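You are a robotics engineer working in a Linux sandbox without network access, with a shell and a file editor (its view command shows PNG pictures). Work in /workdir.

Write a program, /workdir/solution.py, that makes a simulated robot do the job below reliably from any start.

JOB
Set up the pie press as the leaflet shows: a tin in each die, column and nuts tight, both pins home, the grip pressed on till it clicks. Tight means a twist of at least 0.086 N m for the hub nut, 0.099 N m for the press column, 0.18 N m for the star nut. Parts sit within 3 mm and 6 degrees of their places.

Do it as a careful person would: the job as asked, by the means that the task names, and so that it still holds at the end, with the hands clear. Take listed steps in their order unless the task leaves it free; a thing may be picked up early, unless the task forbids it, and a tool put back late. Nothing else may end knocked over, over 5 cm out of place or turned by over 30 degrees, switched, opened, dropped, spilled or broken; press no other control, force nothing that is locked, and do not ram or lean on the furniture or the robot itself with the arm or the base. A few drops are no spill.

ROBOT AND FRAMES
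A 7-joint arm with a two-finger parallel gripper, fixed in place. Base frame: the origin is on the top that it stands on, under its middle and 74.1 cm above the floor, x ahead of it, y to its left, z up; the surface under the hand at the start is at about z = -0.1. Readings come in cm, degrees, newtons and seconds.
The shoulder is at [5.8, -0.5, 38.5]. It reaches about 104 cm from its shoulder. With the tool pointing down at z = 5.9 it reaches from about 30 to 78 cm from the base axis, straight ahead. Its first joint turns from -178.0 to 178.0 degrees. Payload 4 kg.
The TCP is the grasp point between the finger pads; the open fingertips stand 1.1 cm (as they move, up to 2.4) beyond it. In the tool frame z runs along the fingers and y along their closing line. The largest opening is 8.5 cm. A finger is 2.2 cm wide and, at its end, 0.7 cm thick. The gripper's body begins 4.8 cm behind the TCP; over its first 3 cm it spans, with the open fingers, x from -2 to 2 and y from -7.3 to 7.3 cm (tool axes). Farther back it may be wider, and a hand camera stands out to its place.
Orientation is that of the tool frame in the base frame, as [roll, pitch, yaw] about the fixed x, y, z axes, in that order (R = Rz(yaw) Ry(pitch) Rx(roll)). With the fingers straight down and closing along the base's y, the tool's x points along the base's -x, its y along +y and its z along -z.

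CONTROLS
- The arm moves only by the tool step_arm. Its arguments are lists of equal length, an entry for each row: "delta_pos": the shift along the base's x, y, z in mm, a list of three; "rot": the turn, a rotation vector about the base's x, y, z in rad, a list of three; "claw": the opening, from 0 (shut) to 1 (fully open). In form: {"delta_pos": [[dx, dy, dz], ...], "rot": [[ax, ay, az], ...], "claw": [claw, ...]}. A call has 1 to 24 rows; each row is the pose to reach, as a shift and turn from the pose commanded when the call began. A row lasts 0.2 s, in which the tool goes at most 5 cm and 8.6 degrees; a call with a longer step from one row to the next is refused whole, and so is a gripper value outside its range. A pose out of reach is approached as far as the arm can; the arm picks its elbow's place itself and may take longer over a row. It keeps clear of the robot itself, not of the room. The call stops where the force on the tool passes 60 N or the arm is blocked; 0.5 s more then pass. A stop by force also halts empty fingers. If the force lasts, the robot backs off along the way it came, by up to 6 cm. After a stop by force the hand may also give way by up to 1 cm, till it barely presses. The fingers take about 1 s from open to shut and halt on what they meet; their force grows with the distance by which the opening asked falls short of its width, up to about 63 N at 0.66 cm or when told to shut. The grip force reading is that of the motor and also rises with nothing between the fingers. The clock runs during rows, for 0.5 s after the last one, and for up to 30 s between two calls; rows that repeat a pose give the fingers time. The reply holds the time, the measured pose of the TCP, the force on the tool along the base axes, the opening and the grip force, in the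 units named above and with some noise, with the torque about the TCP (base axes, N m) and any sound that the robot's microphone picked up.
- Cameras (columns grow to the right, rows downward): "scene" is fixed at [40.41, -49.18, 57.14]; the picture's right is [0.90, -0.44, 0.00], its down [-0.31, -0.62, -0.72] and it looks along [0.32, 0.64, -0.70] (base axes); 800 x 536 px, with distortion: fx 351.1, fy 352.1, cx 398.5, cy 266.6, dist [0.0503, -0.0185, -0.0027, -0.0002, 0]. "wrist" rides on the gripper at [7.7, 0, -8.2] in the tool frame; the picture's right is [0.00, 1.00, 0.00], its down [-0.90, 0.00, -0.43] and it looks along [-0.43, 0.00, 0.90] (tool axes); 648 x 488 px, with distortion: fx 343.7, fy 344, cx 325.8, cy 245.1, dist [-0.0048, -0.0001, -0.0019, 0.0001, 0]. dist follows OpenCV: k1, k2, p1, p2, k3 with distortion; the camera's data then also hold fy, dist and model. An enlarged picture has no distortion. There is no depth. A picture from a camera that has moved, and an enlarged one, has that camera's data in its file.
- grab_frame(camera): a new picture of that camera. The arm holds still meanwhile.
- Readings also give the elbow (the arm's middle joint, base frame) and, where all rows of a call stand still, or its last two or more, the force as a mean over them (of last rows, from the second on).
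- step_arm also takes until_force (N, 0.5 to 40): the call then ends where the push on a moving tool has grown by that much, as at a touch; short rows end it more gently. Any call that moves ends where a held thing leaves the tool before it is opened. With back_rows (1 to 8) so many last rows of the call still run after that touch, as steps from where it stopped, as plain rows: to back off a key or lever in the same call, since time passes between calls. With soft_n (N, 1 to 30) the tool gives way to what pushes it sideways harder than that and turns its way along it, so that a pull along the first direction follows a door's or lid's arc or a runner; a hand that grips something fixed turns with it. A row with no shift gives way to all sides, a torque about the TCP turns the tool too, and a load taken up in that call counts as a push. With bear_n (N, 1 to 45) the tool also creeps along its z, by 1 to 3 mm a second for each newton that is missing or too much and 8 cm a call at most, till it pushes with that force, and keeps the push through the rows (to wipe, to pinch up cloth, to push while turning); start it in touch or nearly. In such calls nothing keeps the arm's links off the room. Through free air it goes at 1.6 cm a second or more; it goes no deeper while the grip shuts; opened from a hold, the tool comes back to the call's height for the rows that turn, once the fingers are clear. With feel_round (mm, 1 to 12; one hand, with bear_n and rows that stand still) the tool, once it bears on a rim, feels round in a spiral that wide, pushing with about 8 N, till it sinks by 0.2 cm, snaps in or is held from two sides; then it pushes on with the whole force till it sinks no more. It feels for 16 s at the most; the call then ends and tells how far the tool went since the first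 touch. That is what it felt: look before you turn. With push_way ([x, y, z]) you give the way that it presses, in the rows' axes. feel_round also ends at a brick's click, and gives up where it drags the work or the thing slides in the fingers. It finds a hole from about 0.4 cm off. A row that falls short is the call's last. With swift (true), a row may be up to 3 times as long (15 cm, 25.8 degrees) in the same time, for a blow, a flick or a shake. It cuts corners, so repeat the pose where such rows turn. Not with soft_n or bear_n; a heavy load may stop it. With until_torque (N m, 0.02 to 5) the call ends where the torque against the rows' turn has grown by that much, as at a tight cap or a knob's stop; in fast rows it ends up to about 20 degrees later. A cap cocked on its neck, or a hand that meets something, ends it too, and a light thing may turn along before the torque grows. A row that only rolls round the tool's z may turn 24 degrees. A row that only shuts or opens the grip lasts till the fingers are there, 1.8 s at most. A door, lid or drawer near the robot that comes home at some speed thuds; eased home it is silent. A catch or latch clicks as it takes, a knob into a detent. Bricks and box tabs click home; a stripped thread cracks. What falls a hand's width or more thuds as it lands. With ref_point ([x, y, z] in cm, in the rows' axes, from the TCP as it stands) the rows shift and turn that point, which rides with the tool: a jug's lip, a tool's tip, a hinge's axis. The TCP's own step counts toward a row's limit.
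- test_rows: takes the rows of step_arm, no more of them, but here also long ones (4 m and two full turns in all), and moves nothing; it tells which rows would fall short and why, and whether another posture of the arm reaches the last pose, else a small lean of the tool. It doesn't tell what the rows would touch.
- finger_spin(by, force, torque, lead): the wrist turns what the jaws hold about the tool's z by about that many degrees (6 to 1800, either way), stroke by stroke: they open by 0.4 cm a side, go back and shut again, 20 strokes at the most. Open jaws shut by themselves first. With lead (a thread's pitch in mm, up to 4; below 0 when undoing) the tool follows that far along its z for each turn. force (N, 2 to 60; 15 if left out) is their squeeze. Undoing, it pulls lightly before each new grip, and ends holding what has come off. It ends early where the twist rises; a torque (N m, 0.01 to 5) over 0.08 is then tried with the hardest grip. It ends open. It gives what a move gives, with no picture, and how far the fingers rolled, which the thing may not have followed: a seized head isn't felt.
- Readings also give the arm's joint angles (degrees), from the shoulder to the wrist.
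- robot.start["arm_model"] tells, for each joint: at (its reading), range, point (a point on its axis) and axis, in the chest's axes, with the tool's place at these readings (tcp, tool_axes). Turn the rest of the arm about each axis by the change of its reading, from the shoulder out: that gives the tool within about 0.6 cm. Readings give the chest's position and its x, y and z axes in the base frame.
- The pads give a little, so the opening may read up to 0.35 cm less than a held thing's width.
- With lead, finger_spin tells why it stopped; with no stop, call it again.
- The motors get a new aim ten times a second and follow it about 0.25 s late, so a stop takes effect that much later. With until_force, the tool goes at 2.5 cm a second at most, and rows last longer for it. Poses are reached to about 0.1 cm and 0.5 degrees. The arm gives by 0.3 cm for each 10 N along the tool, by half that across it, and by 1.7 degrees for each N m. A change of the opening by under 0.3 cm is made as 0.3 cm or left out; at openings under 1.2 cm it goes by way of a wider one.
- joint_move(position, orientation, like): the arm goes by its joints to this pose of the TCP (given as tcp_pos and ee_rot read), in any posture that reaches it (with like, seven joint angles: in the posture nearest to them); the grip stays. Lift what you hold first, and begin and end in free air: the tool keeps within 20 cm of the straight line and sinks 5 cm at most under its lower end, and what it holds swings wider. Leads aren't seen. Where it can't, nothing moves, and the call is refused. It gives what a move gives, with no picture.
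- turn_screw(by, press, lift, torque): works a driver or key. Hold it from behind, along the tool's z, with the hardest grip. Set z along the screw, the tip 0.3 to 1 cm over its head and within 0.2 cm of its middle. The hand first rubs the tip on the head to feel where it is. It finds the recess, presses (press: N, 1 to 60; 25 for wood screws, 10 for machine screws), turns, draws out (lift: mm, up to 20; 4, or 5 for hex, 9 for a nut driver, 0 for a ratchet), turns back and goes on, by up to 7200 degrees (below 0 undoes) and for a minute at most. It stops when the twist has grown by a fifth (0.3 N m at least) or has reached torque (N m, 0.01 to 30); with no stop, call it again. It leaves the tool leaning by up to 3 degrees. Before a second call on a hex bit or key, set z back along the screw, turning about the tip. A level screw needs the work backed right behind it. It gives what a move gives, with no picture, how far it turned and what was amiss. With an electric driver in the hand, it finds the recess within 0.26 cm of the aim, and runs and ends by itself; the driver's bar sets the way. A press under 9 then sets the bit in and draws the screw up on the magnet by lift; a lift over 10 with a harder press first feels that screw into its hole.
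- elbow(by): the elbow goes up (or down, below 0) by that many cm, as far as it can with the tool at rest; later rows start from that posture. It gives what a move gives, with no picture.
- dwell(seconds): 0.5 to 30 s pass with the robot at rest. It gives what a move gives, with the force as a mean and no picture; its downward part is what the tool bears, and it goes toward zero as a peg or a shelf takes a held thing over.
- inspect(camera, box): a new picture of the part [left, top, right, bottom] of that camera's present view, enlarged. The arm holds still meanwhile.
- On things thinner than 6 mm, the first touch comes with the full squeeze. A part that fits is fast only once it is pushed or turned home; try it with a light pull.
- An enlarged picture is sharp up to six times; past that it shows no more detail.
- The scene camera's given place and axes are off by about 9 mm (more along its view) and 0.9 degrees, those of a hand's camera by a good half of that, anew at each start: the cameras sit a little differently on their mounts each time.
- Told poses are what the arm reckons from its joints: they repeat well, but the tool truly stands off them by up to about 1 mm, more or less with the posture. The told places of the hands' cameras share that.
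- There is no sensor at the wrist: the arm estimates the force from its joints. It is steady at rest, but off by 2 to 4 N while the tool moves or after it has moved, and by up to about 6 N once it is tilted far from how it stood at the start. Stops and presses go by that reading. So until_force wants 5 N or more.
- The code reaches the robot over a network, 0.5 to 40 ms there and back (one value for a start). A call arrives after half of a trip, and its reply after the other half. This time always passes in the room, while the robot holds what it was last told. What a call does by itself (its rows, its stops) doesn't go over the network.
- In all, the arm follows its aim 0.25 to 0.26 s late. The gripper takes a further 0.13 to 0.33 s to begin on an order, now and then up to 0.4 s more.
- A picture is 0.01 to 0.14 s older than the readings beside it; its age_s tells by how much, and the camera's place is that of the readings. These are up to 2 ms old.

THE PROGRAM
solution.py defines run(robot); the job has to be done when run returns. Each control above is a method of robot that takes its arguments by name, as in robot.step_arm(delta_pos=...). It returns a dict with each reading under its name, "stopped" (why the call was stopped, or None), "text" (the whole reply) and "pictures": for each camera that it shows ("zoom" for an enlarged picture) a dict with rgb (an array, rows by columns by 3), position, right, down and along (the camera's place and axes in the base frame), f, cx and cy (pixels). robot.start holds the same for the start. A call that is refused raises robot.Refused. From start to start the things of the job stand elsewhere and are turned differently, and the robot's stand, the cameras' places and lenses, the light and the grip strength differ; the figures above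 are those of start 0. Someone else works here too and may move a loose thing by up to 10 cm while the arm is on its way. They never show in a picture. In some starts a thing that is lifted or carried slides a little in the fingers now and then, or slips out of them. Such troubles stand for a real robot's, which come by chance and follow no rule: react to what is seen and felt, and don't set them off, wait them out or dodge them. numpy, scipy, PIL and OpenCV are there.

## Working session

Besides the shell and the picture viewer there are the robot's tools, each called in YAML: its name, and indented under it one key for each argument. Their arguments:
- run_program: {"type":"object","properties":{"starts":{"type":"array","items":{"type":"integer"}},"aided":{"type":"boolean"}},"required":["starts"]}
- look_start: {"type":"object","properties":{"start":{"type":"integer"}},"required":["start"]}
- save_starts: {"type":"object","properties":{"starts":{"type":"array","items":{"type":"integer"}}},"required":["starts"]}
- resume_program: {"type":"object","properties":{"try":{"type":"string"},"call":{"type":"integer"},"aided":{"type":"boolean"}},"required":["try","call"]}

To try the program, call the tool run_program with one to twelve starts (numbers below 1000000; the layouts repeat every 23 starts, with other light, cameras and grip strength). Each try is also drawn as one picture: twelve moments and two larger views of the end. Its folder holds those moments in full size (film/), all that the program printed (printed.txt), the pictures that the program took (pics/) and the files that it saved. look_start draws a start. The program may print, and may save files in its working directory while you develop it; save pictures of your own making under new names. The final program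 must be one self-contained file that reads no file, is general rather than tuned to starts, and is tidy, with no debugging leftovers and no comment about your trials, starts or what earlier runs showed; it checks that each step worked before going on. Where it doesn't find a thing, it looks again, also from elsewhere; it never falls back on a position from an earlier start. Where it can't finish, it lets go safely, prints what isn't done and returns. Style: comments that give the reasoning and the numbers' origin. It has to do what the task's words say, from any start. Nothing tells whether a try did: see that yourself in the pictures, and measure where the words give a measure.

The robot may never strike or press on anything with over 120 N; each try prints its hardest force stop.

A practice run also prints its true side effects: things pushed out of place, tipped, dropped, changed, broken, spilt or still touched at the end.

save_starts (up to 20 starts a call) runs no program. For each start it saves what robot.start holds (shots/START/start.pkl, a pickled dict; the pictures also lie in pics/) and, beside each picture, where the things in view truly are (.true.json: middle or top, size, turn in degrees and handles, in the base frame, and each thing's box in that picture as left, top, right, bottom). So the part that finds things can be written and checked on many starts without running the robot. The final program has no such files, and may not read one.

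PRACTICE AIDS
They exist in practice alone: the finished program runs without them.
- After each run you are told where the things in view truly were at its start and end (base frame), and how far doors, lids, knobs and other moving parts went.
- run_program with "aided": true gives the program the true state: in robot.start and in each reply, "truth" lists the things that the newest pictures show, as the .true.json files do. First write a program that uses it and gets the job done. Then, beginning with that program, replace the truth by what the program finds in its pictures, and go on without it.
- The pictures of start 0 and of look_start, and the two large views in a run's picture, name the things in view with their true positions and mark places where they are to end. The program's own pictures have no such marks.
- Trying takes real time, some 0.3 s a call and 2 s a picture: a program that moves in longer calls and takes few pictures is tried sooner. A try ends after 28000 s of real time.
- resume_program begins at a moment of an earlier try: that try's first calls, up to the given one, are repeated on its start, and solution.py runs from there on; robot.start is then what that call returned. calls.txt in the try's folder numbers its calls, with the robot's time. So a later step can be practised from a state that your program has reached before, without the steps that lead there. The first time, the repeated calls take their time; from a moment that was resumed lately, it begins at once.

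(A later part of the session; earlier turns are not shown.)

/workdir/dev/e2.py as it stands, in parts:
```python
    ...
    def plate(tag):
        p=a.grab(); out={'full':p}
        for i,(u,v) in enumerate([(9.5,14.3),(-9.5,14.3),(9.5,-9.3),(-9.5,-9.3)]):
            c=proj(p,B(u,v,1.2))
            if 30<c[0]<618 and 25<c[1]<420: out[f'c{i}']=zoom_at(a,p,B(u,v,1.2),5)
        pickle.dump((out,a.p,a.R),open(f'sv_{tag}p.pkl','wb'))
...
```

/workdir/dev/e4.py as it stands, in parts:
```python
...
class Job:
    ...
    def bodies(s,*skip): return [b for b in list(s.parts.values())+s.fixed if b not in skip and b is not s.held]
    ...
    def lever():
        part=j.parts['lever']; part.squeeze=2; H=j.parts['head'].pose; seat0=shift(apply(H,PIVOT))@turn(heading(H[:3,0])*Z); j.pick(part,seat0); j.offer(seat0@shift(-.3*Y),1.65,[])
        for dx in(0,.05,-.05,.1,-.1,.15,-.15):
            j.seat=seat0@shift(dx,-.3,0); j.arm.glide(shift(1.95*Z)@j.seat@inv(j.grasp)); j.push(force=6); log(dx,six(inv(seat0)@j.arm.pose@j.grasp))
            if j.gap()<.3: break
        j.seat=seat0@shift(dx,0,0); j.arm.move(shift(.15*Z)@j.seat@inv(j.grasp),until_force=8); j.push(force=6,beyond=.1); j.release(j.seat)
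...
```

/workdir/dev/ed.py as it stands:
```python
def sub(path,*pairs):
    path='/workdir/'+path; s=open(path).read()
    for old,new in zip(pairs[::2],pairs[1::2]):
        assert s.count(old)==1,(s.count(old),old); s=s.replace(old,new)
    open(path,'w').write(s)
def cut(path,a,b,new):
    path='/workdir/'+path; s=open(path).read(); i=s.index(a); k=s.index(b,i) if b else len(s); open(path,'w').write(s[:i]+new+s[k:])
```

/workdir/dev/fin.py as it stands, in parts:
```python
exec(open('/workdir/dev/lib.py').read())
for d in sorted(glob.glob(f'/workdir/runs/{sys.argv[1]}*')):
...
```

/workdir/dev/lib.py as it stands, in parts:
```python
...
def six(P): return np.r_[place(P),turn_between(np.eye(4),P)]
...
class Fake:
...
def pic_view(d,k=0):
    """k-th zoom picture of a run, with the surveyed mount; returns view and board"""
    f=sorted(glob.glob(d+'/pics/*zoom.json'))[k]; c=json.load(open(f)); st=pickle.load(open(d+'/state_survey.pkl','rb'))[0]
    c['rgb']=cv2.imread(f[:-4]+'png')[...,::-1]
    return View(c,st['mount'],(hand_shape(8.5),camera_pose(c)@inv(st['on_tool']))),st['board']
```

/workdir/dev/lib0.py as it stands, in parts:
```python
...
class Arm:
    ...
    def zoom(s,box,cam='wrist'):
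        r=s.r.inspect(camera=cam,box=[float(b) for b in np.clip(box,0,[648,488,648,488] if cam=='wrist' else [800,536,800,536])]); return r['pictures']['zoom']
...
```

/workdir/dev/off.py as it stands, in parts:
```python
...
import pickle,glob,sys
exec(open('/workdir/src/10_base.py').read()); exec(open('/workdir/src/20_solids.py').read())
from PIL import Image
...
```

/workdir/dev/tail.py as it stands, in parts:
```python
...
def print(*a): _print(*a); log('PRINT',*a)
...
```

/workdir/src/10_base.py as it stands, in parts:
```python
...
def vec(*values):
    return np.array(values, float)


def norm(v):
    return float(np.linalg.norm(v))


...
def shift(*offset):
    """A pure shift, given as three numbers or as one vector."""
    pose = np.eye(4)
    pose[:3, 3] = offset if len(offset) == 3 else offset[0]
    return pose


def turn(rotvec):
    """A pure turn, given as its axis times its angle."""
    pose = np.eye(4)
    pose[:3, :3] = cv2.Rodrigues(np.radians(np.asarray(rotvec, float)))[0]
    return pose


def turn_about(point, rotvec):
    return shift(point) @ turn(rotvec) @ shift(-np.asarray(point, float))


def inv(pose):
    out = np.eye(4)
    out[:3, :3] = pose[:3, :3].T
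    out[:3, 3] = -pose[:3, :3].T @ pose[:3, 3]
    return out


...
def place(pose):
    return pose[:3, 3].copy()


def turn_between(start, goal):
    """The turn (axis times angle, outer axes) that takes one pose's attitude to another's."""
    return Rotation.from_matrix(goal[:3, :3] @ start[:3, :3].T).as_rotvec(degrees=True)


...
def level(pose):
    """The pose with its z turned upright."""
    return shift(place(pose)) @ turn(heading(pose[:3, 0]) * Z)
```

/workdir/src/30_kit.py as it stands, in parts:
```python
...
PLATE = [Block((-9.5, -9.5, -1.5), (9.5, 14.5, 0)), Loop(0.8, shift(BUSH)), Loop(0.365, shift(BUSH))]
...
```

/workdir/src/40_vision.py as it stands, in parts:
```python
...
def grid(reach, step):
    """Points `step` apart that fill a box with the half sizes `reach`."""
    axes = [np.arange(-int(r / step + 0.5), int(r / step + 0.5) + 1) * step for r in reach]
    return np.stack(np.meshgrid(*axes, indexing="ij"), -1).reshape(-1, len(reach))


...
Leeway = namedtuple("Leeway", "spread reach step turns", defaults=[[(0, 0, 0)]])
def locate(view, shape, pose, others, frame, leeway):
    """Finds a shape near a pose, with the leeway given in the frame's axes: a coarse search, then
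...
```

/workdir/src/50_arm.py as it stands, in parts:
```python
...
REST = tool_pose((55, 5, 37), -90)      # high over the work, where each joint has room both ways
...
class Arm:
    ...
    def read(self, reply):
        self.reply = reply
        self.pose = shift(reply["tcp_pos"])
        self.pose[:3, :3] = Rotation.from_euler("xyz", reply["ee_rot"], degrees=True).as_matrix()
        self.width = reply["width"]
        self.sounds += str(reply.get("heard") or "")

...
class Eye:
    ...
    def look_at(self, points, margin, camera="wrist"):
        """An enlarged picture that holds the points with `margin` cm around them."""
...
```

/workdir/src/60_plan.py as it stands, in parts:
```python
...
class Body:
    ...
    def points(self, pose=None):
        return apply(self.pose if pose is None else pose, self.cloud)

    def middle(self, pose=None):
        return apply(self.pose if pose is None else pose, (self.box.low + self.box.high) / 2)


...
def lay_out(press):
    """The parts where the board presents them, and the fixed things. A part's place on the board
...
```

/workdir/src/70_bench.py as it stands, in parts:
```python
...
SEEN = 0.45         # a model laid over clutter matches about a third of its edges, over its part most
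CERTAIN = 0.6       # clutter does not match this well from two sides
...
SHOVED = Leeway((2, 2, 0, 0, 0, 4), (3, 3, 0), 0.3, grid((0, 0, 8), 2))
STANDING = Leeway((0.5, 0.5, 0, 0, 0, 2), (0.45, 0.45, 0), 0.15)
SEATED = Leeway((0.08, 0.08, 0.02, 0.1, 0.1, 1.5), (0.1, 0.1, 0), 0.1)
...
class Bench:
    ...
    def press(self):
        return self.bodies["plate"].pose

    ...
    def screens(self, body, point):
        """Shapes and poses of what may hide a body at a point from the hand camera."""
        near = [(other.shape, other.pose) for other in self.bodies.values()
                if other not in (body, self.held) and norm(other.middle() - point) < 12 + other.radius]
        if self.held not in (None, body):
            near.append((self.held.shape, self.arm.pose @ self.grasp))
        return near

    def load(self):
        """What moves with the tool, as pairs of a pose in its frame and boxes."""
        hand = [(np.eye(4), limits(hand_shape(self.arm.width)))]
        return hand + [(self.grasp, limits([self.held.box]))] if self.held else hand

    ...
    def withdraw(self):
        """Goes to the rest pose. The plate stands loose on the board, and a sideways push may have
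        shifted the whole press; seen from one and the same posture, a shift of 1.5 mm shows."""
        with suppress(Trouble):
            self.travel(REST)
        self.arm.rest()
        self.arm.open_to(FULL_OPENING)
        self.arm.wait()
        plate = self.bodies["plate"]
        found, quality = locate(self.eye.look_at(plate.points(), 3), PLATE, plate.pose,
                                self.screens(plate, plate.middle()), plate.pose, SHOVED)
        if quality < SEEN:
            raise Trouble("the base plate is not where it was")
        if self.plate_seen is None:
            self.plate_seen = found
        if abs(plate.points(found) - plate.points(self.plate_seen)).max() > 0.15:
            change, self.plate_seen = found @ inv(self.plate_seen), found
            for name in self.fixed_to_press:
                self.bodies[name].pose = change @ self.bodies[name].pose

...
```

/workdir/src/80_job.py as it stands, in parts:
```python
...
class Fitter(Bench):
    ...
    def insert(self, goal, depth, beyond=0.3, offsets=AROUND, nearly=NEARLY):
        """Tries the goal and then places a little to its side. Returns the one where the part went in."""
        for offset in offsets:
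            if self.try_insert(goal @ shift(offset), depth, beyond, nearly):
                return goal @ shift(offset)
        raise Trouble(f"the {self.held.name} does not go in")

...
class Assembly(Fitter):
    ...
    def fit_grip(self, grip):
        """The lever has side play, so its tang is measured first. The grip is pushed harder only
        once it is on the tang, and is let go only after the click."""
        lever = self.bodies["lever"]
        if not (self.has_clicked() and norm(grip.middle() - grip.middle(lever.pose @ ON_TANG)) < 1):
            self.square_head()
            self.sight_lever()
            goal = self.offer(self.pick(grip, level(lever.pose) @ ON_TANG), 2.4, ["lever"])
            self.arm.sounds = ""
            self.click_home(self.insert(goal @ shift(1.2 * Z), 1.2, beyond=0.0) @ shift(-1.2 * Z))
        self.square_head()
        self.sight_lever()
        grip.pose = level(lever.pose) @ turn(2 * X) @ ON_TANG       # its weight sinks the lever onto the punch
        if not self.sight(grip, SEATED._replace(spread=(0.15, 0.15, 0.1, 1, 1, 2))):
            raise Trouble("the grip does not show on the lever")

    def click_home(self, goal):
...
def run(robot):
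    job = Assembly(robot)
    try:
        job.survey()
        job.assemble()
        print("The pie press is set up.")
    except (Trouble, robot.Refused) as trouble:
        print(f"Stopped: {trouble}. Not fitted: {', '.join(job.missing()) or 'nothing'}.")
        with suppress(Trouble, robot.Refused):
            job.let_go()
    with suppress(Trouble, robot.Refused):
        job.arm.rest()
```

```bash
cd /workdir && cat src/30_kit.py && ls runs/037_start148 | head -20 && tail -30 runs/037_start148/calls.txt
```

```text
# ---------------------------------------------------------------------------
# The kit. Sizes were measured by fitting these solids to enlarged pictures
# taken from several sides. The press frame has its origin at the spindle's
# foot on the base plate, y toward the column's stud and z up. Each part's own
# z is its axis and points up when the part stands as in the leaflet.
# ---------------------------------------------------------------------------

BOARD = -1.75           # top of the wooden board that the parts lie on
BOARD_LOW, BOARD_HIGH = vec(-43.0, -17.5, BOARD - 1.5), vec(43.0, 16.0, BOARD)
SIDE_WALL, BACK_WALL = 72.0, 42.0       # the table stands in a corner; the arm's joints have room up to this x and y
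COLUMN_Y = 11.8         # stud for the column
DIE_RING = 5.4          # radius on which the turntable carries the dies
BUSH = vec(4.95, -4.95, 0)      # hole in the plate for the index pin
PIVOT = vec(0, -3.22, 5.19)     # cross hole of the head, in the head's frame
Z_TO_X, Z_TO_FRONT = turn(90 * Y), turn(90 * X)

PLATE = [Block((-9.5, -9.5, -1.5), (9.5, 14.5, 0)), Loop(0.8, shift(BUSH)), Loop(0.365, shift(BUSH))]
SPINDLE = [Lathe([(0, 0), (0.6, 0), (0.6, 3.72), (0.45, 3.87), (0.39, 3.87), (0.39, 4.96), (0.3, 5.06),
                  (0, 5.06)], soft=(2, 4))]
STUD = [Lathe([(0, 0), (0.49, 0), (0.49, 1.31), (0.4, 1.42), (0, 1.42)], shift(0, COLUMN_Y, 0))]

# The leaflet is an A3 card that leans back by 30 degrees. Its origin is the middle of its foot.
LEAFLET = [Block((-21, 0, -0.3), (21, 29.7, 0), turn(60 * X))]
PRINT = [Block((left, low, 0), (right, high, 0), turn(60 * X)) for left, low, right, high in (
    (-20.2, 0.8, 20.2, 9.6), (-20.2, 18.4, 20.2, 27.2), (-12.1, 0.8, -4.05, 27.2), (4.05, 9.6, 12.1, 27.2),
    (11.5, 1.1, 17.0, 8.1))]

COLUMN = [Lathe([(0, 0), (1.69, 0), (1.69, 0.79), (1.095, 0.79), (1.095, 13.1), (0.89, 13.31), (0.39, 13.31),
                 (0.39, 14.47), (0.3, 14.57), (0, 14.57)], soft=(4,))]
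SLEEVE = [Lathe([(1.135, 0), (1.6, 0), (1.6, 6.16), (1.25, 6.2), (1.135, 6.08)])]
WASHER = [Lathe([(0.635, 0.05), (2.0, 0.05), (2.0, 0.25), (1.95, 0.3), (0.69, 0.3), (0.635, 0.25)], soft=(0, 3, 5))]
TURNTABLE = ([Lathe([(0.62, 0), (8.5, 0), (8.5, 1.0), (1.48, 1.0), (1.48, 3.5), (0.62, 3.5)])]
             + [Loop(2.335, turn(90 * k * Z) @ shift(DIE_RING, 0, 1.0)) for k in range(4)]
             + [Loop(0.33, turn(90 * k * Z) @ shift(BUSH + Z)) for k in range(4)])
HUB_NUT = [Lathe([(0.43, 0), (0.92, 0), (0.92, 0.63), (1.47, 0.63), (1.47, 1.72), (1.375, 1.8), (0.43, 1.8)])]
INDEX_PIN = [Lathe([(0, 0), (0.15, 0), (0.3, 0.2), (0.3, 2.4), (0.8, 2.4), (0.8, 4.05), (0.65, 4.2), (0, 4.2)],
                   soft=(2, 5))]
DIE = [Lathe([(0, 0), (2.18, 0), (2.3, 0.12), (2.3, 0.8), (2.87, 0.8), (2.87, 2.69), (2.37, 2.69),
              (1.83, 1.18), (0, 1.18)])]
TIN = [Lathe([(0, 0), (1.73, 0), (2.44, 2.08), (2.7, 2.08), (2.7, 2.16), (2.395, 2.16), (1.67, 0.08),
              (0, 0.08)], soft=(2, 3))]
PUNCH = [Lathe([(0, 0), (1.45, 0), (2.155, 2.56), (0.6, 2.56), (0.6, 9.48), (0.48, 9.6), (0, 9.6)], soft=(4,))]
HEAD = ([Lathe([(1.13, 0), (1.79, 0), (1.79, 6.37), (1.28, 6.37), (1.13, 6.22)]),
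         Lathe([(0.64, 0), (1.395, 0), (1.395, 2.33), (0.84, 2.33), (0.64, 2.16)], shift(0, -6.4, 0)),
         Block((-1.09, -1.42, 0), (1.09, -5.55, 2.33)), Block((-1.09, -1.42, 2.33), (1.09, -4.3, 4.42)),
         Block((-1.09, -1.42, 4.42), (1.09, -2.42, 6.05))]
        + [Block((side * 0.575, -2.42, 4.42), (side * 1.09, -4.3, 6.05)) for side in (-1, 1)]
        + [Loop(0.32, shift(PIVOT + side * 1.09 * X) @ Z_TO_X) for side in (-1, 1)])
STAR_NUT = [Lathe([(0.43, 0), (0.9, 0), (0.9, 0.24), (1.45, 0.48), (1.45, 0.72), (1.45, 0.96), (1.45, 1.2),
                   (1.45, 1.44), (1.45, 1.66), (1.36, 1.78), (0.43, 1.78)], soft=range(2, 10)),
            Loop(1.536, shift(1.78 * Z), 6, 0.173), Loop(1.625, shift(1.68 * Z), 6, 0.173),
            Loop(1.625, shift(0.61 * Z), 6, 0.173)]
# The lever's origin is its cross hole; it points along -y, as it does in the press.
LEVER = ([Block((-0.465, 0.7, -0.7), (0.465, -5.2, 0.7)),
          Lathe([(0, 5.2), (0.395, 5.2), (0.395, 7.48), (0.28, 7.6), (0, 7.6)], Z_TO_FRONT, soft=(2,))]
         + [Loop(0.335, shift(side * 0.48 * X) @ Z_TO_X) for side in (-1, 1)])
# The pivot pin's origin is its tip, the grip's is its mouth.
PIVOT_PIN = [Lathe([(0, 0), (0.145, 0), (0.3, 0.2), (0.3, 3.2), (0.8, 3.2), (0.8, 4.85), (0.645, 5.0), (0, 5.0)],
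                   soft=(2, 5))]
GRIP = [Lathe([(0.41, 0), (1.05, 0), (1.05, 2.59), (1.285, 8.16), (0.895, 8.9), (0, 8.9), (0, 2.59),
               (0.41, 2.59)], soft=(3, 7))]


# ---------------------------------------------------------------------------
# The hand, as boxes in the tool frame.
# ---------------------------------------------------------------------------

FULL_OPENING = 8.5


def fingertip(opening):
    """How far the fingertips stand beyond the TCP. They swing on 5.75 cm links, which gives
    the stated 1.1 cm when open and 2.4 cm when nearly shut."""
    return np.sqrt(5.75 ** 2 - (opening / 2 - 0.57) ** 2) - 3.3


def hand_shape(opening):
    half, tip = opening / 2, fingertip(opening)
    boxes = [((-2.0, -7.3, -10.0), (2.0, 7.3, -4.8)),       # body with the finger links
             ((-3.8, -2.7, -15.0), (3.8, 2.7, -8.5)),       # round housing, as two boxes
             ((-2.7, -3.8, -15.0), (2.7, 3.8, -8.5)),
             ((-4.6, -3.3, -35.0), (4.6, 3.3, -14.0)),      # wrist, likewise
             ((-3.3, -4.6, -35.0), (3.3, 4.6, -14.0)),
             ((-5.3, -1.6, -11.5), (-3.0, 1.6, -7.9)),      # block opposite the camera
             ((3.0, -2.4, -14.0), (10.6, 2.4, -7.2)),       # hand camera on its bracket
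             ((3.0, -4.6, -19.0), (8.5, 4.6, -13.0))]       # housing on the wrist
    for side in (-1, 1):
        boxes += [((-1.1, side * half, tip - 3.8), (1.1, side * (half + 0.75), tip)),
                  ((-1.1, side * half, tip - 3.8), (1.1, side * (half + 1.3), tip - 1.2)),
                  ((-1.95, side * (half + 0.15), -4.8), (1.95, side * (half + 1.4), tip - 3.8)),
                  ((-1.4, side * (half + 1.4), -4.8), (1.4, side * (half + 3.15), tip - 3.8))]
    return [Block(low, high, sharp=False) for low, high in boxes]
calls.txt
film
film.png
log.txt
o001_scolumn.jpg
o002_hcolumn.jpg
o003_hcolumn.jpg
o004_fcolumn.jpg
o005_hcolumn.jpg
o006_scolumn.jpg
o007_ssleeve.jpg
o008_hsleeve.jpg
o009_scene.jpg
o010_gsleeve.jpg
o011_xsleeve.jpg
o012_shead.jpg
o013_slever.jpg
o014_sgrip.jpg
o015_ssleeve.jpg
o016_hsleeve.jpg
673 1582.9 s inspect
674 1584.5 s step_arm
675 1586.4 s step_arm
676 1588.6 s step_arm
677 1590.6 s step_arm
678 1590.6 s inspect
679 1595.3 s step_arm
680 1595.3 s inspect
681 1596.1 s inspect
682 1597.7 s step_arm
683 1600.2 s step_arm
684 1600.3 s inspect
685 1603.2 s step_arm
686 1604.7 s step_arm
687 1606.7 s step_arm
688 1607.8 s step_arm
689 1609.9 s step_arm
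690 1610.0 s inspect
691 1610.7 s inspect
692 1611.0 s inspect
693 1615.3 s step_arm
694 1615.3 s inspect
695 1621.6 s step_arm
696 1621.6 s inspect
697 1625.4 s step_arm
698 1625.5 s inspect
699 1629.8 s step_arm
700 1629.8 s inspect
701 1631.3 s step_arm
702 1634.3 s joint_move
```

```bash
cd /workdir && cat src/40_vision.py && cat dev/lib.py
```

```text
# ---------------------------------------------------------------------------
# Seeing. A part is found by laying the edges of its model over a picture.
# Edges, unlike colours, survive changes of light and the mirror finish of the
# metal parts.
# ---------------------------------------------------------------------------

DIRECTIONS = 12         # edge directions told apart in a coarse search
MODEL_ERROR = 0.012     # how far a modelled edge may lie from the real one


class View:
    """An enlarged, and hence undistorted, picture with the pose of its camera."""

    def __init__(self, picture, mount, hand):
        self.image = np.asarray(picture["rgb"], np.float32)
        self.f = picture["f"]
        self.centre = vec(picture["cx"], picture["cy"]) - 0.5
        self.size = vec(*self.image.shape[1::-1])
        self.told = camera_pose(picture)
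        self.pose = self.told @ mount
        self.hand = hand
        self.smooth = cv2.GaussianBlur(self.image, (0, 0), 1.0)
        # Most pixels lie on no edge, so the median step between neighbours is the grain.
        self.grain = max(0.5, float(np.median(np.linalg.norm(np.diff(self.smooth[::3], axis=1), axis=2))))
        self.maps = {}

    def pixels(self, in_camera):
        return self.centre + self.f * in_camera[..., :2] / np.maximum(in_camera[..., 2:], 0.1)

    def scale_at(self, point):
        """Pixels per cm at a point."""
        return self.f / max(apply(inv(self.pose), point)[2], 5.0)

    def outline(self, shape, pose, others, spacing, camera=None):
        """The shape's edge points that show in this picture, about `spacing` pixels apart: their
        places in the shape's frame, their normals in the picture and their weights."""
        camera = self.pose if camera is None else camera
        gap = spacing / self.scale_at(place(pose))
        points, tangents = all_edges(shape, apply(inv(pose), place(camera)), gap)
        seen = inv(camera) @ pose
        pixels = self.pixels(apply(seen, points))
        along = self.pixels(apply(seen, points + 0.1 * gap * tangents)) - pixels
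        length = np.linalg.norm(along, axis=1) + 1e-9
        keep = np.flatnonzero(((pixels > 4) & (pixels < self.size - 5)).all(1))
        keep = keep[~hidden_by([(shape, pose), self.hand] + others, apply(pose, points[keep]), place(camera))]
        normals = np.c_[along[keep, 1], -along[keep, 0]] / length[keep, None]
        weights = np.minimum(1.0, 10 * length[keep] / spacing)
        # Only a rod's short ends show where it lies along its length, so rare directions count more.
        balanced = weights / ((normals @ normals.T) ** 8 @ weights + 4) ** 0.7
        return points[keep], normals, balanced * weights.sum() / max(balanced.sum(), 1e-9)

    def edges_across(self, pixels, normals, reach):
        """Offsets and strengths (0 to 1) of the picture's edges along each normal."""
        steps = np.arange(-reach - 1.5, reach + 2)
        tangents = np.c_[-normals[:, 1], normals[:, 0]]
        colour = 0
        for aside in (-2.5, 0, 2.5):
            at = np.float32((pixels + aside * tangents)[:, None] + steps[:, None] * normals[:, None])
            colour = colour + cv2.remap(self.smooth, at[..., 0], at[..., 1], cv2.INTER_LINEAR,
                                        borderMode=cv2.BORDER_REPLICATE) / 3
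        slope = np.linalg.norm(np.diff(colour, axis=1), axis=2)
        before, here, after = slope[:, :-2], slope[:, 1:-1], slope[:, 2:]
        peak = (here > before) & (here >= after)
        offset = np.arange(-reach, reach + 1) + peak * 0.5 * (before - after) / np.minimum(
            before - 2 * here + after, -1e-6)
        clear = np.maximum(here - 1.4 * self.grain, 0) * peak
        return offset, clear / (clear + 2 * self.grain)

    def direction_maps(self, shrink):
        """For each direction, how clearly an edge with that normal runs at or next to each pixel
        of the picture made `shrink` times smaller."""
        if shrink not in self.maps:
            small = cv2.resize(self.image, None, fx=1 / shrink, fy=1 / shrink, interpolation=cv2.INTER_AREA)
            small = np.log(cv2.GaussianBlur(small, (0, 0), 0.6 if shrink > 1 else 1.0) + 25)
            gx, gy = (cv2.Scharr(small, cv2.CV_32F, i, 1 - i) / 32 for i in (1, 0))
            cos2, sin2 = (gx * gx - gy * gy).sum(2), (2 * gx * gy).sum(2)
            power = np.hypot(cos2, sin2) + 1e-9
            strength = power / (power + 0.06 ** 2)      # the wood's grain stays below 6 % a pixel
            maps = []
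            for angle in np.arange(DIRECTIONS) * 2 * np.pi / DIRECTIONS:
                agree = np.maximum((cos2 * np.cos(angle) + sin2 * np.sin(angle)) / power, 0) ** 3
                near = cv2.dilate(np.float32(strength * agree), np.ones((3, 3), np.uint8))
                maps.append(cv2.GaussianBlur(near, (0, 0), 0.7))
            self.maps[shrink] = np.array(maps)
        return self.maps[shrink]

    def scan(self, shape, pose, others, shifts, step):
        """How well the shape's edges match the picture at each of the shifts, `step` cm apart."""
        shrink = int(np.clip(round(step * self.scale_at(place(pose)) / 2.2), 1, 12))
        points, normals, weights = self.outline(shape, pose, others, 3.5 * shrink)
        if len(points) < 8:
            return np.zeros(len(shifts))
        maps = self.direction_maps(shrink)
        direction = np.rint(np.arctan2(normals[:, 1], normals[:, 0]) * DIRECTIONS / np.pi).astype(int) % DIRECTIONS
        seen = apply(inv(self.pose) @ pose, points) + (shifts @ self.pose[:3, :3])[:, None]
        col, row = np.moveaxis(np.floor((self.pixels(seen) + 0.5) / shrink).astype(int), -1, 0)
        inside = (col >= 0) & (col < maps.shape[2]) & (row >= 0) & (row < maps.shape[1])
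        return (maps[direction, row * inside, col * inside] * inside) @ weights / (weights.sum() + 2)

    def match(self, shape, pose, others):
        """The share of the shape's visible edges that the picture confirms, to about 0.3 mm."""
        points, normals, weights = self.outline(shape, pose, others, 6)
        if len(points) < 12:
            return 0.0
        slack = max(1.1, 0.022 * self.scale_at(place(pose)))
        offset, strength = self.edges_across(self.pixels(apply(inv(self.pose) @ pose, points)), normals,
                                             int(3 * slack) + 1)
        hit = (np.minimum(1, 1.5 * strength) * np.exp(-0.5 * (offset / slack) ** 2)).max(1)
        return float(hit @ weights / (weights.sum() + 3))

    def share_shown(self, points, others):
        """The share of the points that lie in the picture and behind none of the other bodies."""
        pixels = self.pixels(apply(inv(self.pose), points))
        inside = ((pixels > 0) & (pixels < self.size)).all(1)
        return float(np.mean(inside & ~hidden_by([self.hand] + others, points, place(self.pose))))

    def change_at(self, points, earlier):
        """How much the picture differs round each point from an earlier one of the same view, 0 to 1.
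        A pixel has changed if its colour is off by well over the grain and 12 % of its brightness."""
        before = earlier.smooth * self.smooth.mean((0, 1)) / earlier.smooth.mean((0, 1))
        usual = 5 * self.grain + 0.12 * np.linalg.norm(np.maximum(before, self.smooth), axis=2)
        change = np.clip(np.linalg.norm(self.smooth - before, axis=2) / usual - 1, 0, 1)
        change = cv2.GaussianBlur(change, (0, 0), 0.8 * self.scale_at(points.mean(0)))
        at = np.float32(self.pixels(apply(inv(self.pose), points)))
        return cv2.remap(change, at[None, :, 0], at[None, :, 1], cv2.INTER_LINEAR)[0]


def camera_pose(picture):
    pose = shift(picture["position"])
    axes = np.c_[picture["right"], picture["down"], picture["along"]]
    pose[:3, :3] = Rotation.from_matrix(axes).as_matrix()
    return pose


def fit_edges(terms, start, spread, windows):
    """Adjusts parameters till model edges lie on picture edges.

    A term is (view, shape, bodies that may hide it, function from the parameters to the poses
    of camera and shape). `spread` says how far each parameter is expected to lie from zero; with
    a spread of zero it is left alone. Each round accepts edges within one of the `windows` (cm).
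    """
    values, spread = np.array(start, float), np.array(spread, float)
    free = np.flatnonzero(spread)
    for window in windows:
        outlines = []
        for view, shape, others, poses in terms:
            camera, pose = poses(values)
            points, normals, weights = view.outline(shape, pose, others, 7, camera)
            if len(points) > 5:
                outlines.append((view, poses, points, normals, weights, view.scale_at(place(pose))))
        for _ in range(3):
            normal_matrix, pull = np.diag(spread[free] ** -2.0), -values[free] / spread[free] ** 2
            for view, poses, points, normals, weights, scale in outlines:
                trials = [values] + [values + 1e-4 * np.eye(len(values))[i] for i in free]
                pixels, *moved = [view.pixels(apply(inv(camera) @ pose, points))
                                  for camera, pose in map(poses, trials)]
                slopes = ((np.array(moved) - pixels) * normals).sum(2).T / 1e-4
                width = max(1.2, window * scale)
                offset, strength = view.edges_across(pixels, normals, int(2.5 * width) + 1)
                merit = strength * np.exp(-0.5 * (offset / width) ** 2)
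                error = offset[np.arange(len(points)), merit.argmax(1)]
                # Neighbouring points share their errors, so a shape counts as 40 measurements at most.
                weight = (merit.max(1) * weights * 40 / max(weights.sum(), 200)
                          / max(0.4, MODEL_ERROR * scale) ** 2)
                normal_matrix = normal_matrix + slopes.T @ (slopes * weight[:, None])
                pull = pull + slopes.T @ (weight * error)
            values[free] += np.linalg.solve(normal_matrix, pull)
    return values


def nudged(pose, frame, values):
    """The pose after a shift and a turn (six values) along and about the axes of a frame."""
    return frame @ shift(values[:3]) @ turn(values[3:6]) @ inv(frame) @ pose


def grid(reach, step):
    """Points `step` apart that fill a box with the half sizes `reach`."""
    axes = [np.arange(-int(r / step + 0.5), int(r / step + 0.5) + 1) * step for r in reach]
    return np.stack(np.meshgrid(*axes, indexing="ij"), -1).reshape(-1, len(reach))


def best_apart(scores, points, count, apart):
    """Indices of the best scores whose points lie at least `apart` from each other."""
    scores, chosen = np.array(scores, float), []
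    while len(chosen) < count and scores.max() > 0:
        chosen.append(int(scores.argmax()))
        scores[np.linalg.norm(points - points[chosen[-1]], axis=1) < apart] = 0
    return chosen


# How far a thing may be off the pose where it is looked for: a coarse search covers shifts up to
# `reach`, `step` apart, and the `turns`; `spread` is for the fine fit, as in fit_edges.
Leeway = namedtuple("Leeway", "spread reach step turns", defaults=[[(0, 0, 0)]])


def locate(view, shape, pose, others, frame, leeway):
    """Finds a shape near a pose, with the leeway given in the frame's axes: a coarse search, then
    fine fits from the pose itself and the three best places. Returns the best and its match."""
    spread, reach, step, turns = leeway
    shifts = grid(reach, step)
    starts = np.vstack([np.c_[shifts, np.tile(t, (len(shifts), 1))] for t in turns])
    scores = np.concatenate([view.scan(shape, nudged(pose, frame, np.r_[0, 0, 0, t]), others,
                                       shifts @ frame[:3, :3].T, step) for t in turns])
    term = (view, shape, others, lambda values: (view.pose, nudged(pose, frame, values)))
    best = pose, 0.0
    for start in [np.zeros(6), *starts[best_apart(scores, starts * np.repeat([1, 0.05], 3), 3, 1.7 * step)]]:
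        found = nudged(pose, frame, fit_edges([term], start, spread, (0.6 * step, 0.3 * step, 0.02)))
        quality = view.match(shape, found, others)
        if quality > best[1]:
            best = found, quality
    return best


def plate_candidates(view):
    """Rough poses of the press frame. The picture is laid flat onto the plate's height; the plate
    is the 19 x 24 cm patch that is less orange than the board on each of its sides."""
    cell, height = 0.5, 2.8     # table at about -0.5, board 1.5 and plate 1.8 high
    xs, ys = np.meshgrid(np.arange(10, 115, cell), np.arange(-80, 80, cell))
    seen = apply(inv(view.pose), np.dstack([xs, ys, np.full(xs.shape, height)]))
    at = np.float32(np.where(seen[..., 2:] > 5, view.pixels(seen), -9))
    flat = cv2.remap(view.smooth, at[..., 0], at[..., 1], cv2.INTER_LINEAR)
    orange = np.clip((2 * flat[..., 0] - flat[..., 1] - flat[..., 2]) / (flat.sum(2) + 60), -0.25, 0.3)
    offsets = grid((18, 18), cell)[:, ::-1]
    side = int(np.sqrt(len(offsets)))
    best = 0.0, None
    for yaw in range(0, 180, 4):
        x, y = (offsets @ turn(yaw * Z)[:2, :2]).T
        masks = [(abs(x) < 9.5) & (abs(y) < 12)]
        masks += [(abs(x - s * 11) < 1.5) & (abs(y) < 12) for s in (-1, 1)]
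        masks += [(abs(y - s * 13) < 1.0) & (abs(x) < 9.5) for s in (-1, 1)]
        inner, *around = [cv2.filter2D(orange, -1, np.float32(m / m.sum()).reshape(side, side)) for m in masks]
        contrast = (np.mean(around, 0) + np.min(around, 0)) / 2 - inner
        index = np.unravel_index(contrast.argmax(), contrast.shape)
        if contrast[index] > best[0]:
            best = contrast[index], shift(xs[index], ys[index], height) @ turn(yaw * Z)
    if best[0] < 0.12:
        return []
    return [best[1] @ turn(half * Z) @ shift(-2.5 * Y) for half in (0, 180)]
import glob,pickle,json,sys,os,time
os.chdir('/workdir/tmp')
exec(''.join(open(f).read() for f in sorted(glob.glob('/workdir/src/*.py'))))
np.set_printoptions(precision=2,suppress=True,linewidth=200)
def six(P): return np.r_[place(P),turn_between(np.eye(4),P)]
def press_of(k):
    t=json.load(open(f'/workdir/shots/{k}/pics/000_scene.true.json'))['things']
    g={x['name']:vec(*x['centre']) for x in t}
    a,b=g['turntable'],g['press punch']; yaw=heading(b-a)-heading(vec(71.5,-1.5))
    return shift(b[0],b[1],b[2]-4.8-BOARD)@turn(yaw*Z)@shift(-39,-4,0)
class Fake:
    def __init__(s,k=1): s.start=pickle.load(open(f'/workdir/shots/{k}/start.pkl','rb'))
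def job_of(k):
    j=Assembly(Fake(k)); j.board=press_of(k); j.bodies=lay_out(j.board); j.bodies['leaflet']=Body('leaflet',LEAFLET,j.board@shift(-4.5,19.5,-3.25)); return j
def load_view(pattern):
    d,poses,st=pickle.load(open(sorted(glob.glob('/workdir/runs/'+pattern))[0],'rb'))
    v=View.__new__(View); v.__dict__=d; v.image=np.float32(cv2.imdecode(v.image,1)); v.smooth=cv2.GaussianBlur(v.image,(0,0),1.0); v.maps={}
    j=Assembly(Fake()); j.arm.width=v.hand[0]; j.arm.pose=j.arm.aim=st['tool']; v.hand=(hand_shape(v.hand[0]),v.hand[1])
    j.board,j.eye.mount,j.eye.on_tool,j.fixed_to_press=st['board'],st['mount'],st['on_tool'],list(st['fixed']); j.bodies=lay_out(j.board)
    for n,p in st['poses'].items():
        if n in j.bodies: j.bodies[n].pose=p
    if 'leaflet' in st['poses']: j.bodies['leaflet']=Body('leaflet',LEAFLET,st['poses']['leaflet'])
    for n,m in st.get('marks',{}).items(): j.bodies[n].lost_at,j.bodies[n].seat=m
    j.st=st; j.held=j.bodies.get(st['held']); j.grasp=st['grasp']; j.eye.look_at=lambda *a:v
    return v,poses,j
def overlay(v,items):
    im=np.uint8(v.image)
    for (sh,P,oth),col in zip(items,[(255,0,255),(0,255,0),(0,255,255)]*9):
        p,n,w=v.outline(sh,P,oth,5)
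        for q in v.pixels(apply(inv(v.pose)@P,p)): cv2.circle(im,(int(q[0]*8),int(q[1]*8)),7,col,-1,cv2.LINE_AA,3)
    return im[...,::-1]
def pic_view(d,k=0):
    """k-th zoom picture of a run, with the surveyed mount; returns view and board"""
    f=sorted(glob.glob(d+'/pics/*zoom.json'))[k]; c=json.load(open(f)); st=pickle.load(open(d+'/state_survey.pkl','rb'))[0]
    c['rgb']=cv2.imread(f[:-4]+'png')[...,::-1]
    return View(c,st['mount'],(hand_shape(8.5),camera_pose(c)@inv(st['on_tool']))),st['board']
```

```bash
cd /workdir && grep -h " plate " runs/037_*/log.txt | awk '{print $2}' | sort -n | uniq -c | head -30; grep -h "=== state" runs/037_start156/log.txt | tail -4; grep -h "=== state" runs/037_start159/log.txt | tail -3
```

```text
      1 0.82
      1 0.83
      2 0.84
      1 0.85
     13 0.86
      9 0.87
      2 0.88
      2 0.89
      4 0.9
     13 0.91
     15 0.92
      3 0.93
     19 0.94
     33 0.95
     40 0.96
     66 0.97
     30 0.98
=== state c562 call 562 t 1214.7 real 1677
=== state lever call 596 t 1298.0 real 1777
=== state starnut call 634 t 1544.2 real 2301
=== state pivotpin call 662 t 1588.0 real 2355
=== state lever call 489 t 1075.5 real 1533
=== state starnut call 519 t 1309.8 real 1970
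=== state pivotpin call 547 t 1352.9 real 2020
```

```bash
cd /workdir && cat > tmp/e.py <<'EOF'
import sys; sys.path.insert(0,'/workdir/dev')
from ed import *
sub('src/40_vision.py','scores.max() > 0:','scores.max(initial=0) > 0:')
sub('src/70_bench.py',
'''STANDING = Leeway''','''MOVED = Leeway((8, 8, 0, 0, 0, 20), (11, 11, 0), 0.4, grid((0, 0, 30), 2))
STANDING = Leeway''',
'''        """Goes to the rest pose. The plate stands loose on the board, and a sideways push may have
        shifted the whole press; seen from one and the same posture, a shift of 1.5 mm shows."""''',
'''        """Goes to the rest pose. The plate stands loose on the board, so a sideways push or someone else
        may have shifted the whole press; seen from one and the same posture, a shift of 1.5 mm shows."""''',
'''        found, quality = locate(self.eye.look_at(plate.points(), 3), PLATE, plate.pose,
                                self.screens(plate, plate.middle()), plate.pose, SHOVED)
        if quality < SEEN:
''','''        for leeway in (SHOVED, MOVED):
            found, quality = locate(self.eye.look_at(plate.points(), leeway.reach[0]), PLATE, plate.pose,
                                    self.screens(plate, plate.middle()), plate.pose, leeway)
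            if quality > CERTAIN:
                break
        if quality < SEEN:
''')
sub('src/80_job.py',
'''            self.click_home(self.insert(goal @ shift(1.2 * Z), 1.2, beyond=0.0) @ shift(-1.2 * Z))
''','''            goal = self.insert(goal @ shift(1.2 * Z), 1.2, beyond=0.0) @ shift(-1.2 * Z)
            # Halfway on, the grip takes the lever along and so can turn it into line with the press.
            self.click_home(turn_about(place(lever.pose), turn_between(level(lever.pose), self.press)) @ goal)
''',
'''    except (Trouble, robot.Refused) as trouble:
        print(f"Stopped''','''    except Exception as trouble:        # whatever went wrong, the hand has to end empty and clear
        print(f"Stopped''')
s=open('/workdir/src/10_base.py').read()
open('/workdir/src/10_base.py','w').write('''"""Sets up the pie press in the order of its leaflet.

Every part is modelled as a few simple solids. The hand camera is calibrated on the base plate, and
each part is then measured where it lies, in the fingers and in its place. Parts are pushed in under a
force limit, threads are turned up to a torque, and the grip is pressed on till its click is heard.
A part that has been moved or has slipped out of the fingers is searched for and taken again.
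"""

'''+s)
EOF
python3 tmp/e.py && cat > tmp/t.py <<'EOF'
exec(open('/workdir/dev/lib.py').read())
rng=np.random.default_rng(0)
for d in sorted(glob.glob('/workdir/runs/037_*'))[:6]:
    fs=sorted(glob.glob(d+'/pics/*zoom.json'))
    # pictures taken from the rest pose
    st=pickle.load(open(d+'/state_survey.pkl','rb'))[0]
    cam=place(REST@st['on_tool'])
    ks=[k for k,f in enumerate(fs) if norm(vec(*json.load(open(f))['position'])-cam)<0.5]
    for k,tag in ((ks[2],'survey'),(ks[-1],'pivotpin')):
        v,b=pic_view(d,k); st=pickle.load(open(d+f'/state_{tag}.pkl','rb'))[0]
        j=Assembly(Fake()); j.board=b; j.bodies=lay_out(b)
        err=b@shift(rng.uniform(-7,7),rng.uniform(-7,7),0)@turn(rng.uniform(-20,20)*Z)@inv(b)
        for n,p in st['poses'].items():
            if n in j.bodies: j.bodies[n].pose=err@p if n in st['fixed'] else p
        pl=j.bodies['plate']; out=[]
        for lw in (SHOVED,MOVED):
            t=time.process_time(); P,q=locate(v,PLATE,pl.pose,j.screens(pl,pl.middle()),pl.pose,lw); out+=[round(q,2),six(inv(b)@P)[[0,1,5]],round(time.process_time()-t,1)]
        print(d[-3:],tag,*out)
EOF
python3 tmp/t.py
```

```text
148 survey 0.37 [ 0.21  0.24 -7.32] 0.3 0.93 [-0.01 -0.04  0.02] 3.0
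148 pivotpin 0.23 [-8.12  6.34  8.16] 0.3 0.77 [-0.01 -0.05  0.01] 1.7
149 survey 0.93 [-0.04 -0.01 -0.03] 0.2 0.93 [-0.04 -0.01 -0.02] 2.7
149 pivotpin 0.18 [  4.05   7.76 -26.73] 0.3 0.54 [-0.55 -0.01 -0.17] 1.3
150 survey 0.28 [ 5.5  -8.55  0.19] 0.2 0.92 [-0.02  0.02  0.03] 3.0
150 pivotpin 0.27 [-1.65  6.32 -7.62] 0.3 0.8 [-0.05 -0.04  0.1 ] 2.3
151 survey 0.45 [ 0.74  0.65 -8.63] 0.2 0.93 [-0.04 -0.03 -0.04] 2.7
151 pivotpin 0.33 [-7.8  -0.08  0.48] 0.3 0.8 [-0.03 -0.04  0.03] 1.4
152 survey 0.4 [-0.92 -1.13 11.84] 0.2 0.92 [ 0.01 -0.01 -0.02] 2.9
152 pivotpin 0.22 [ 5.44 -0.28 -2.54] 0.3 0.46 [ 0.13 -0.48  0.64] 1.6
153 survey 0.55 [ 0.   -0.21 -2.2 ] 0.2 0.88 [ 0.   -0.   -0.07] 2.8
153 pivotpin 0.85 [-0.05 -0.02 -0.04] 0.3 0.85 [-0.05 -0.02 -0.03] 1.2
```

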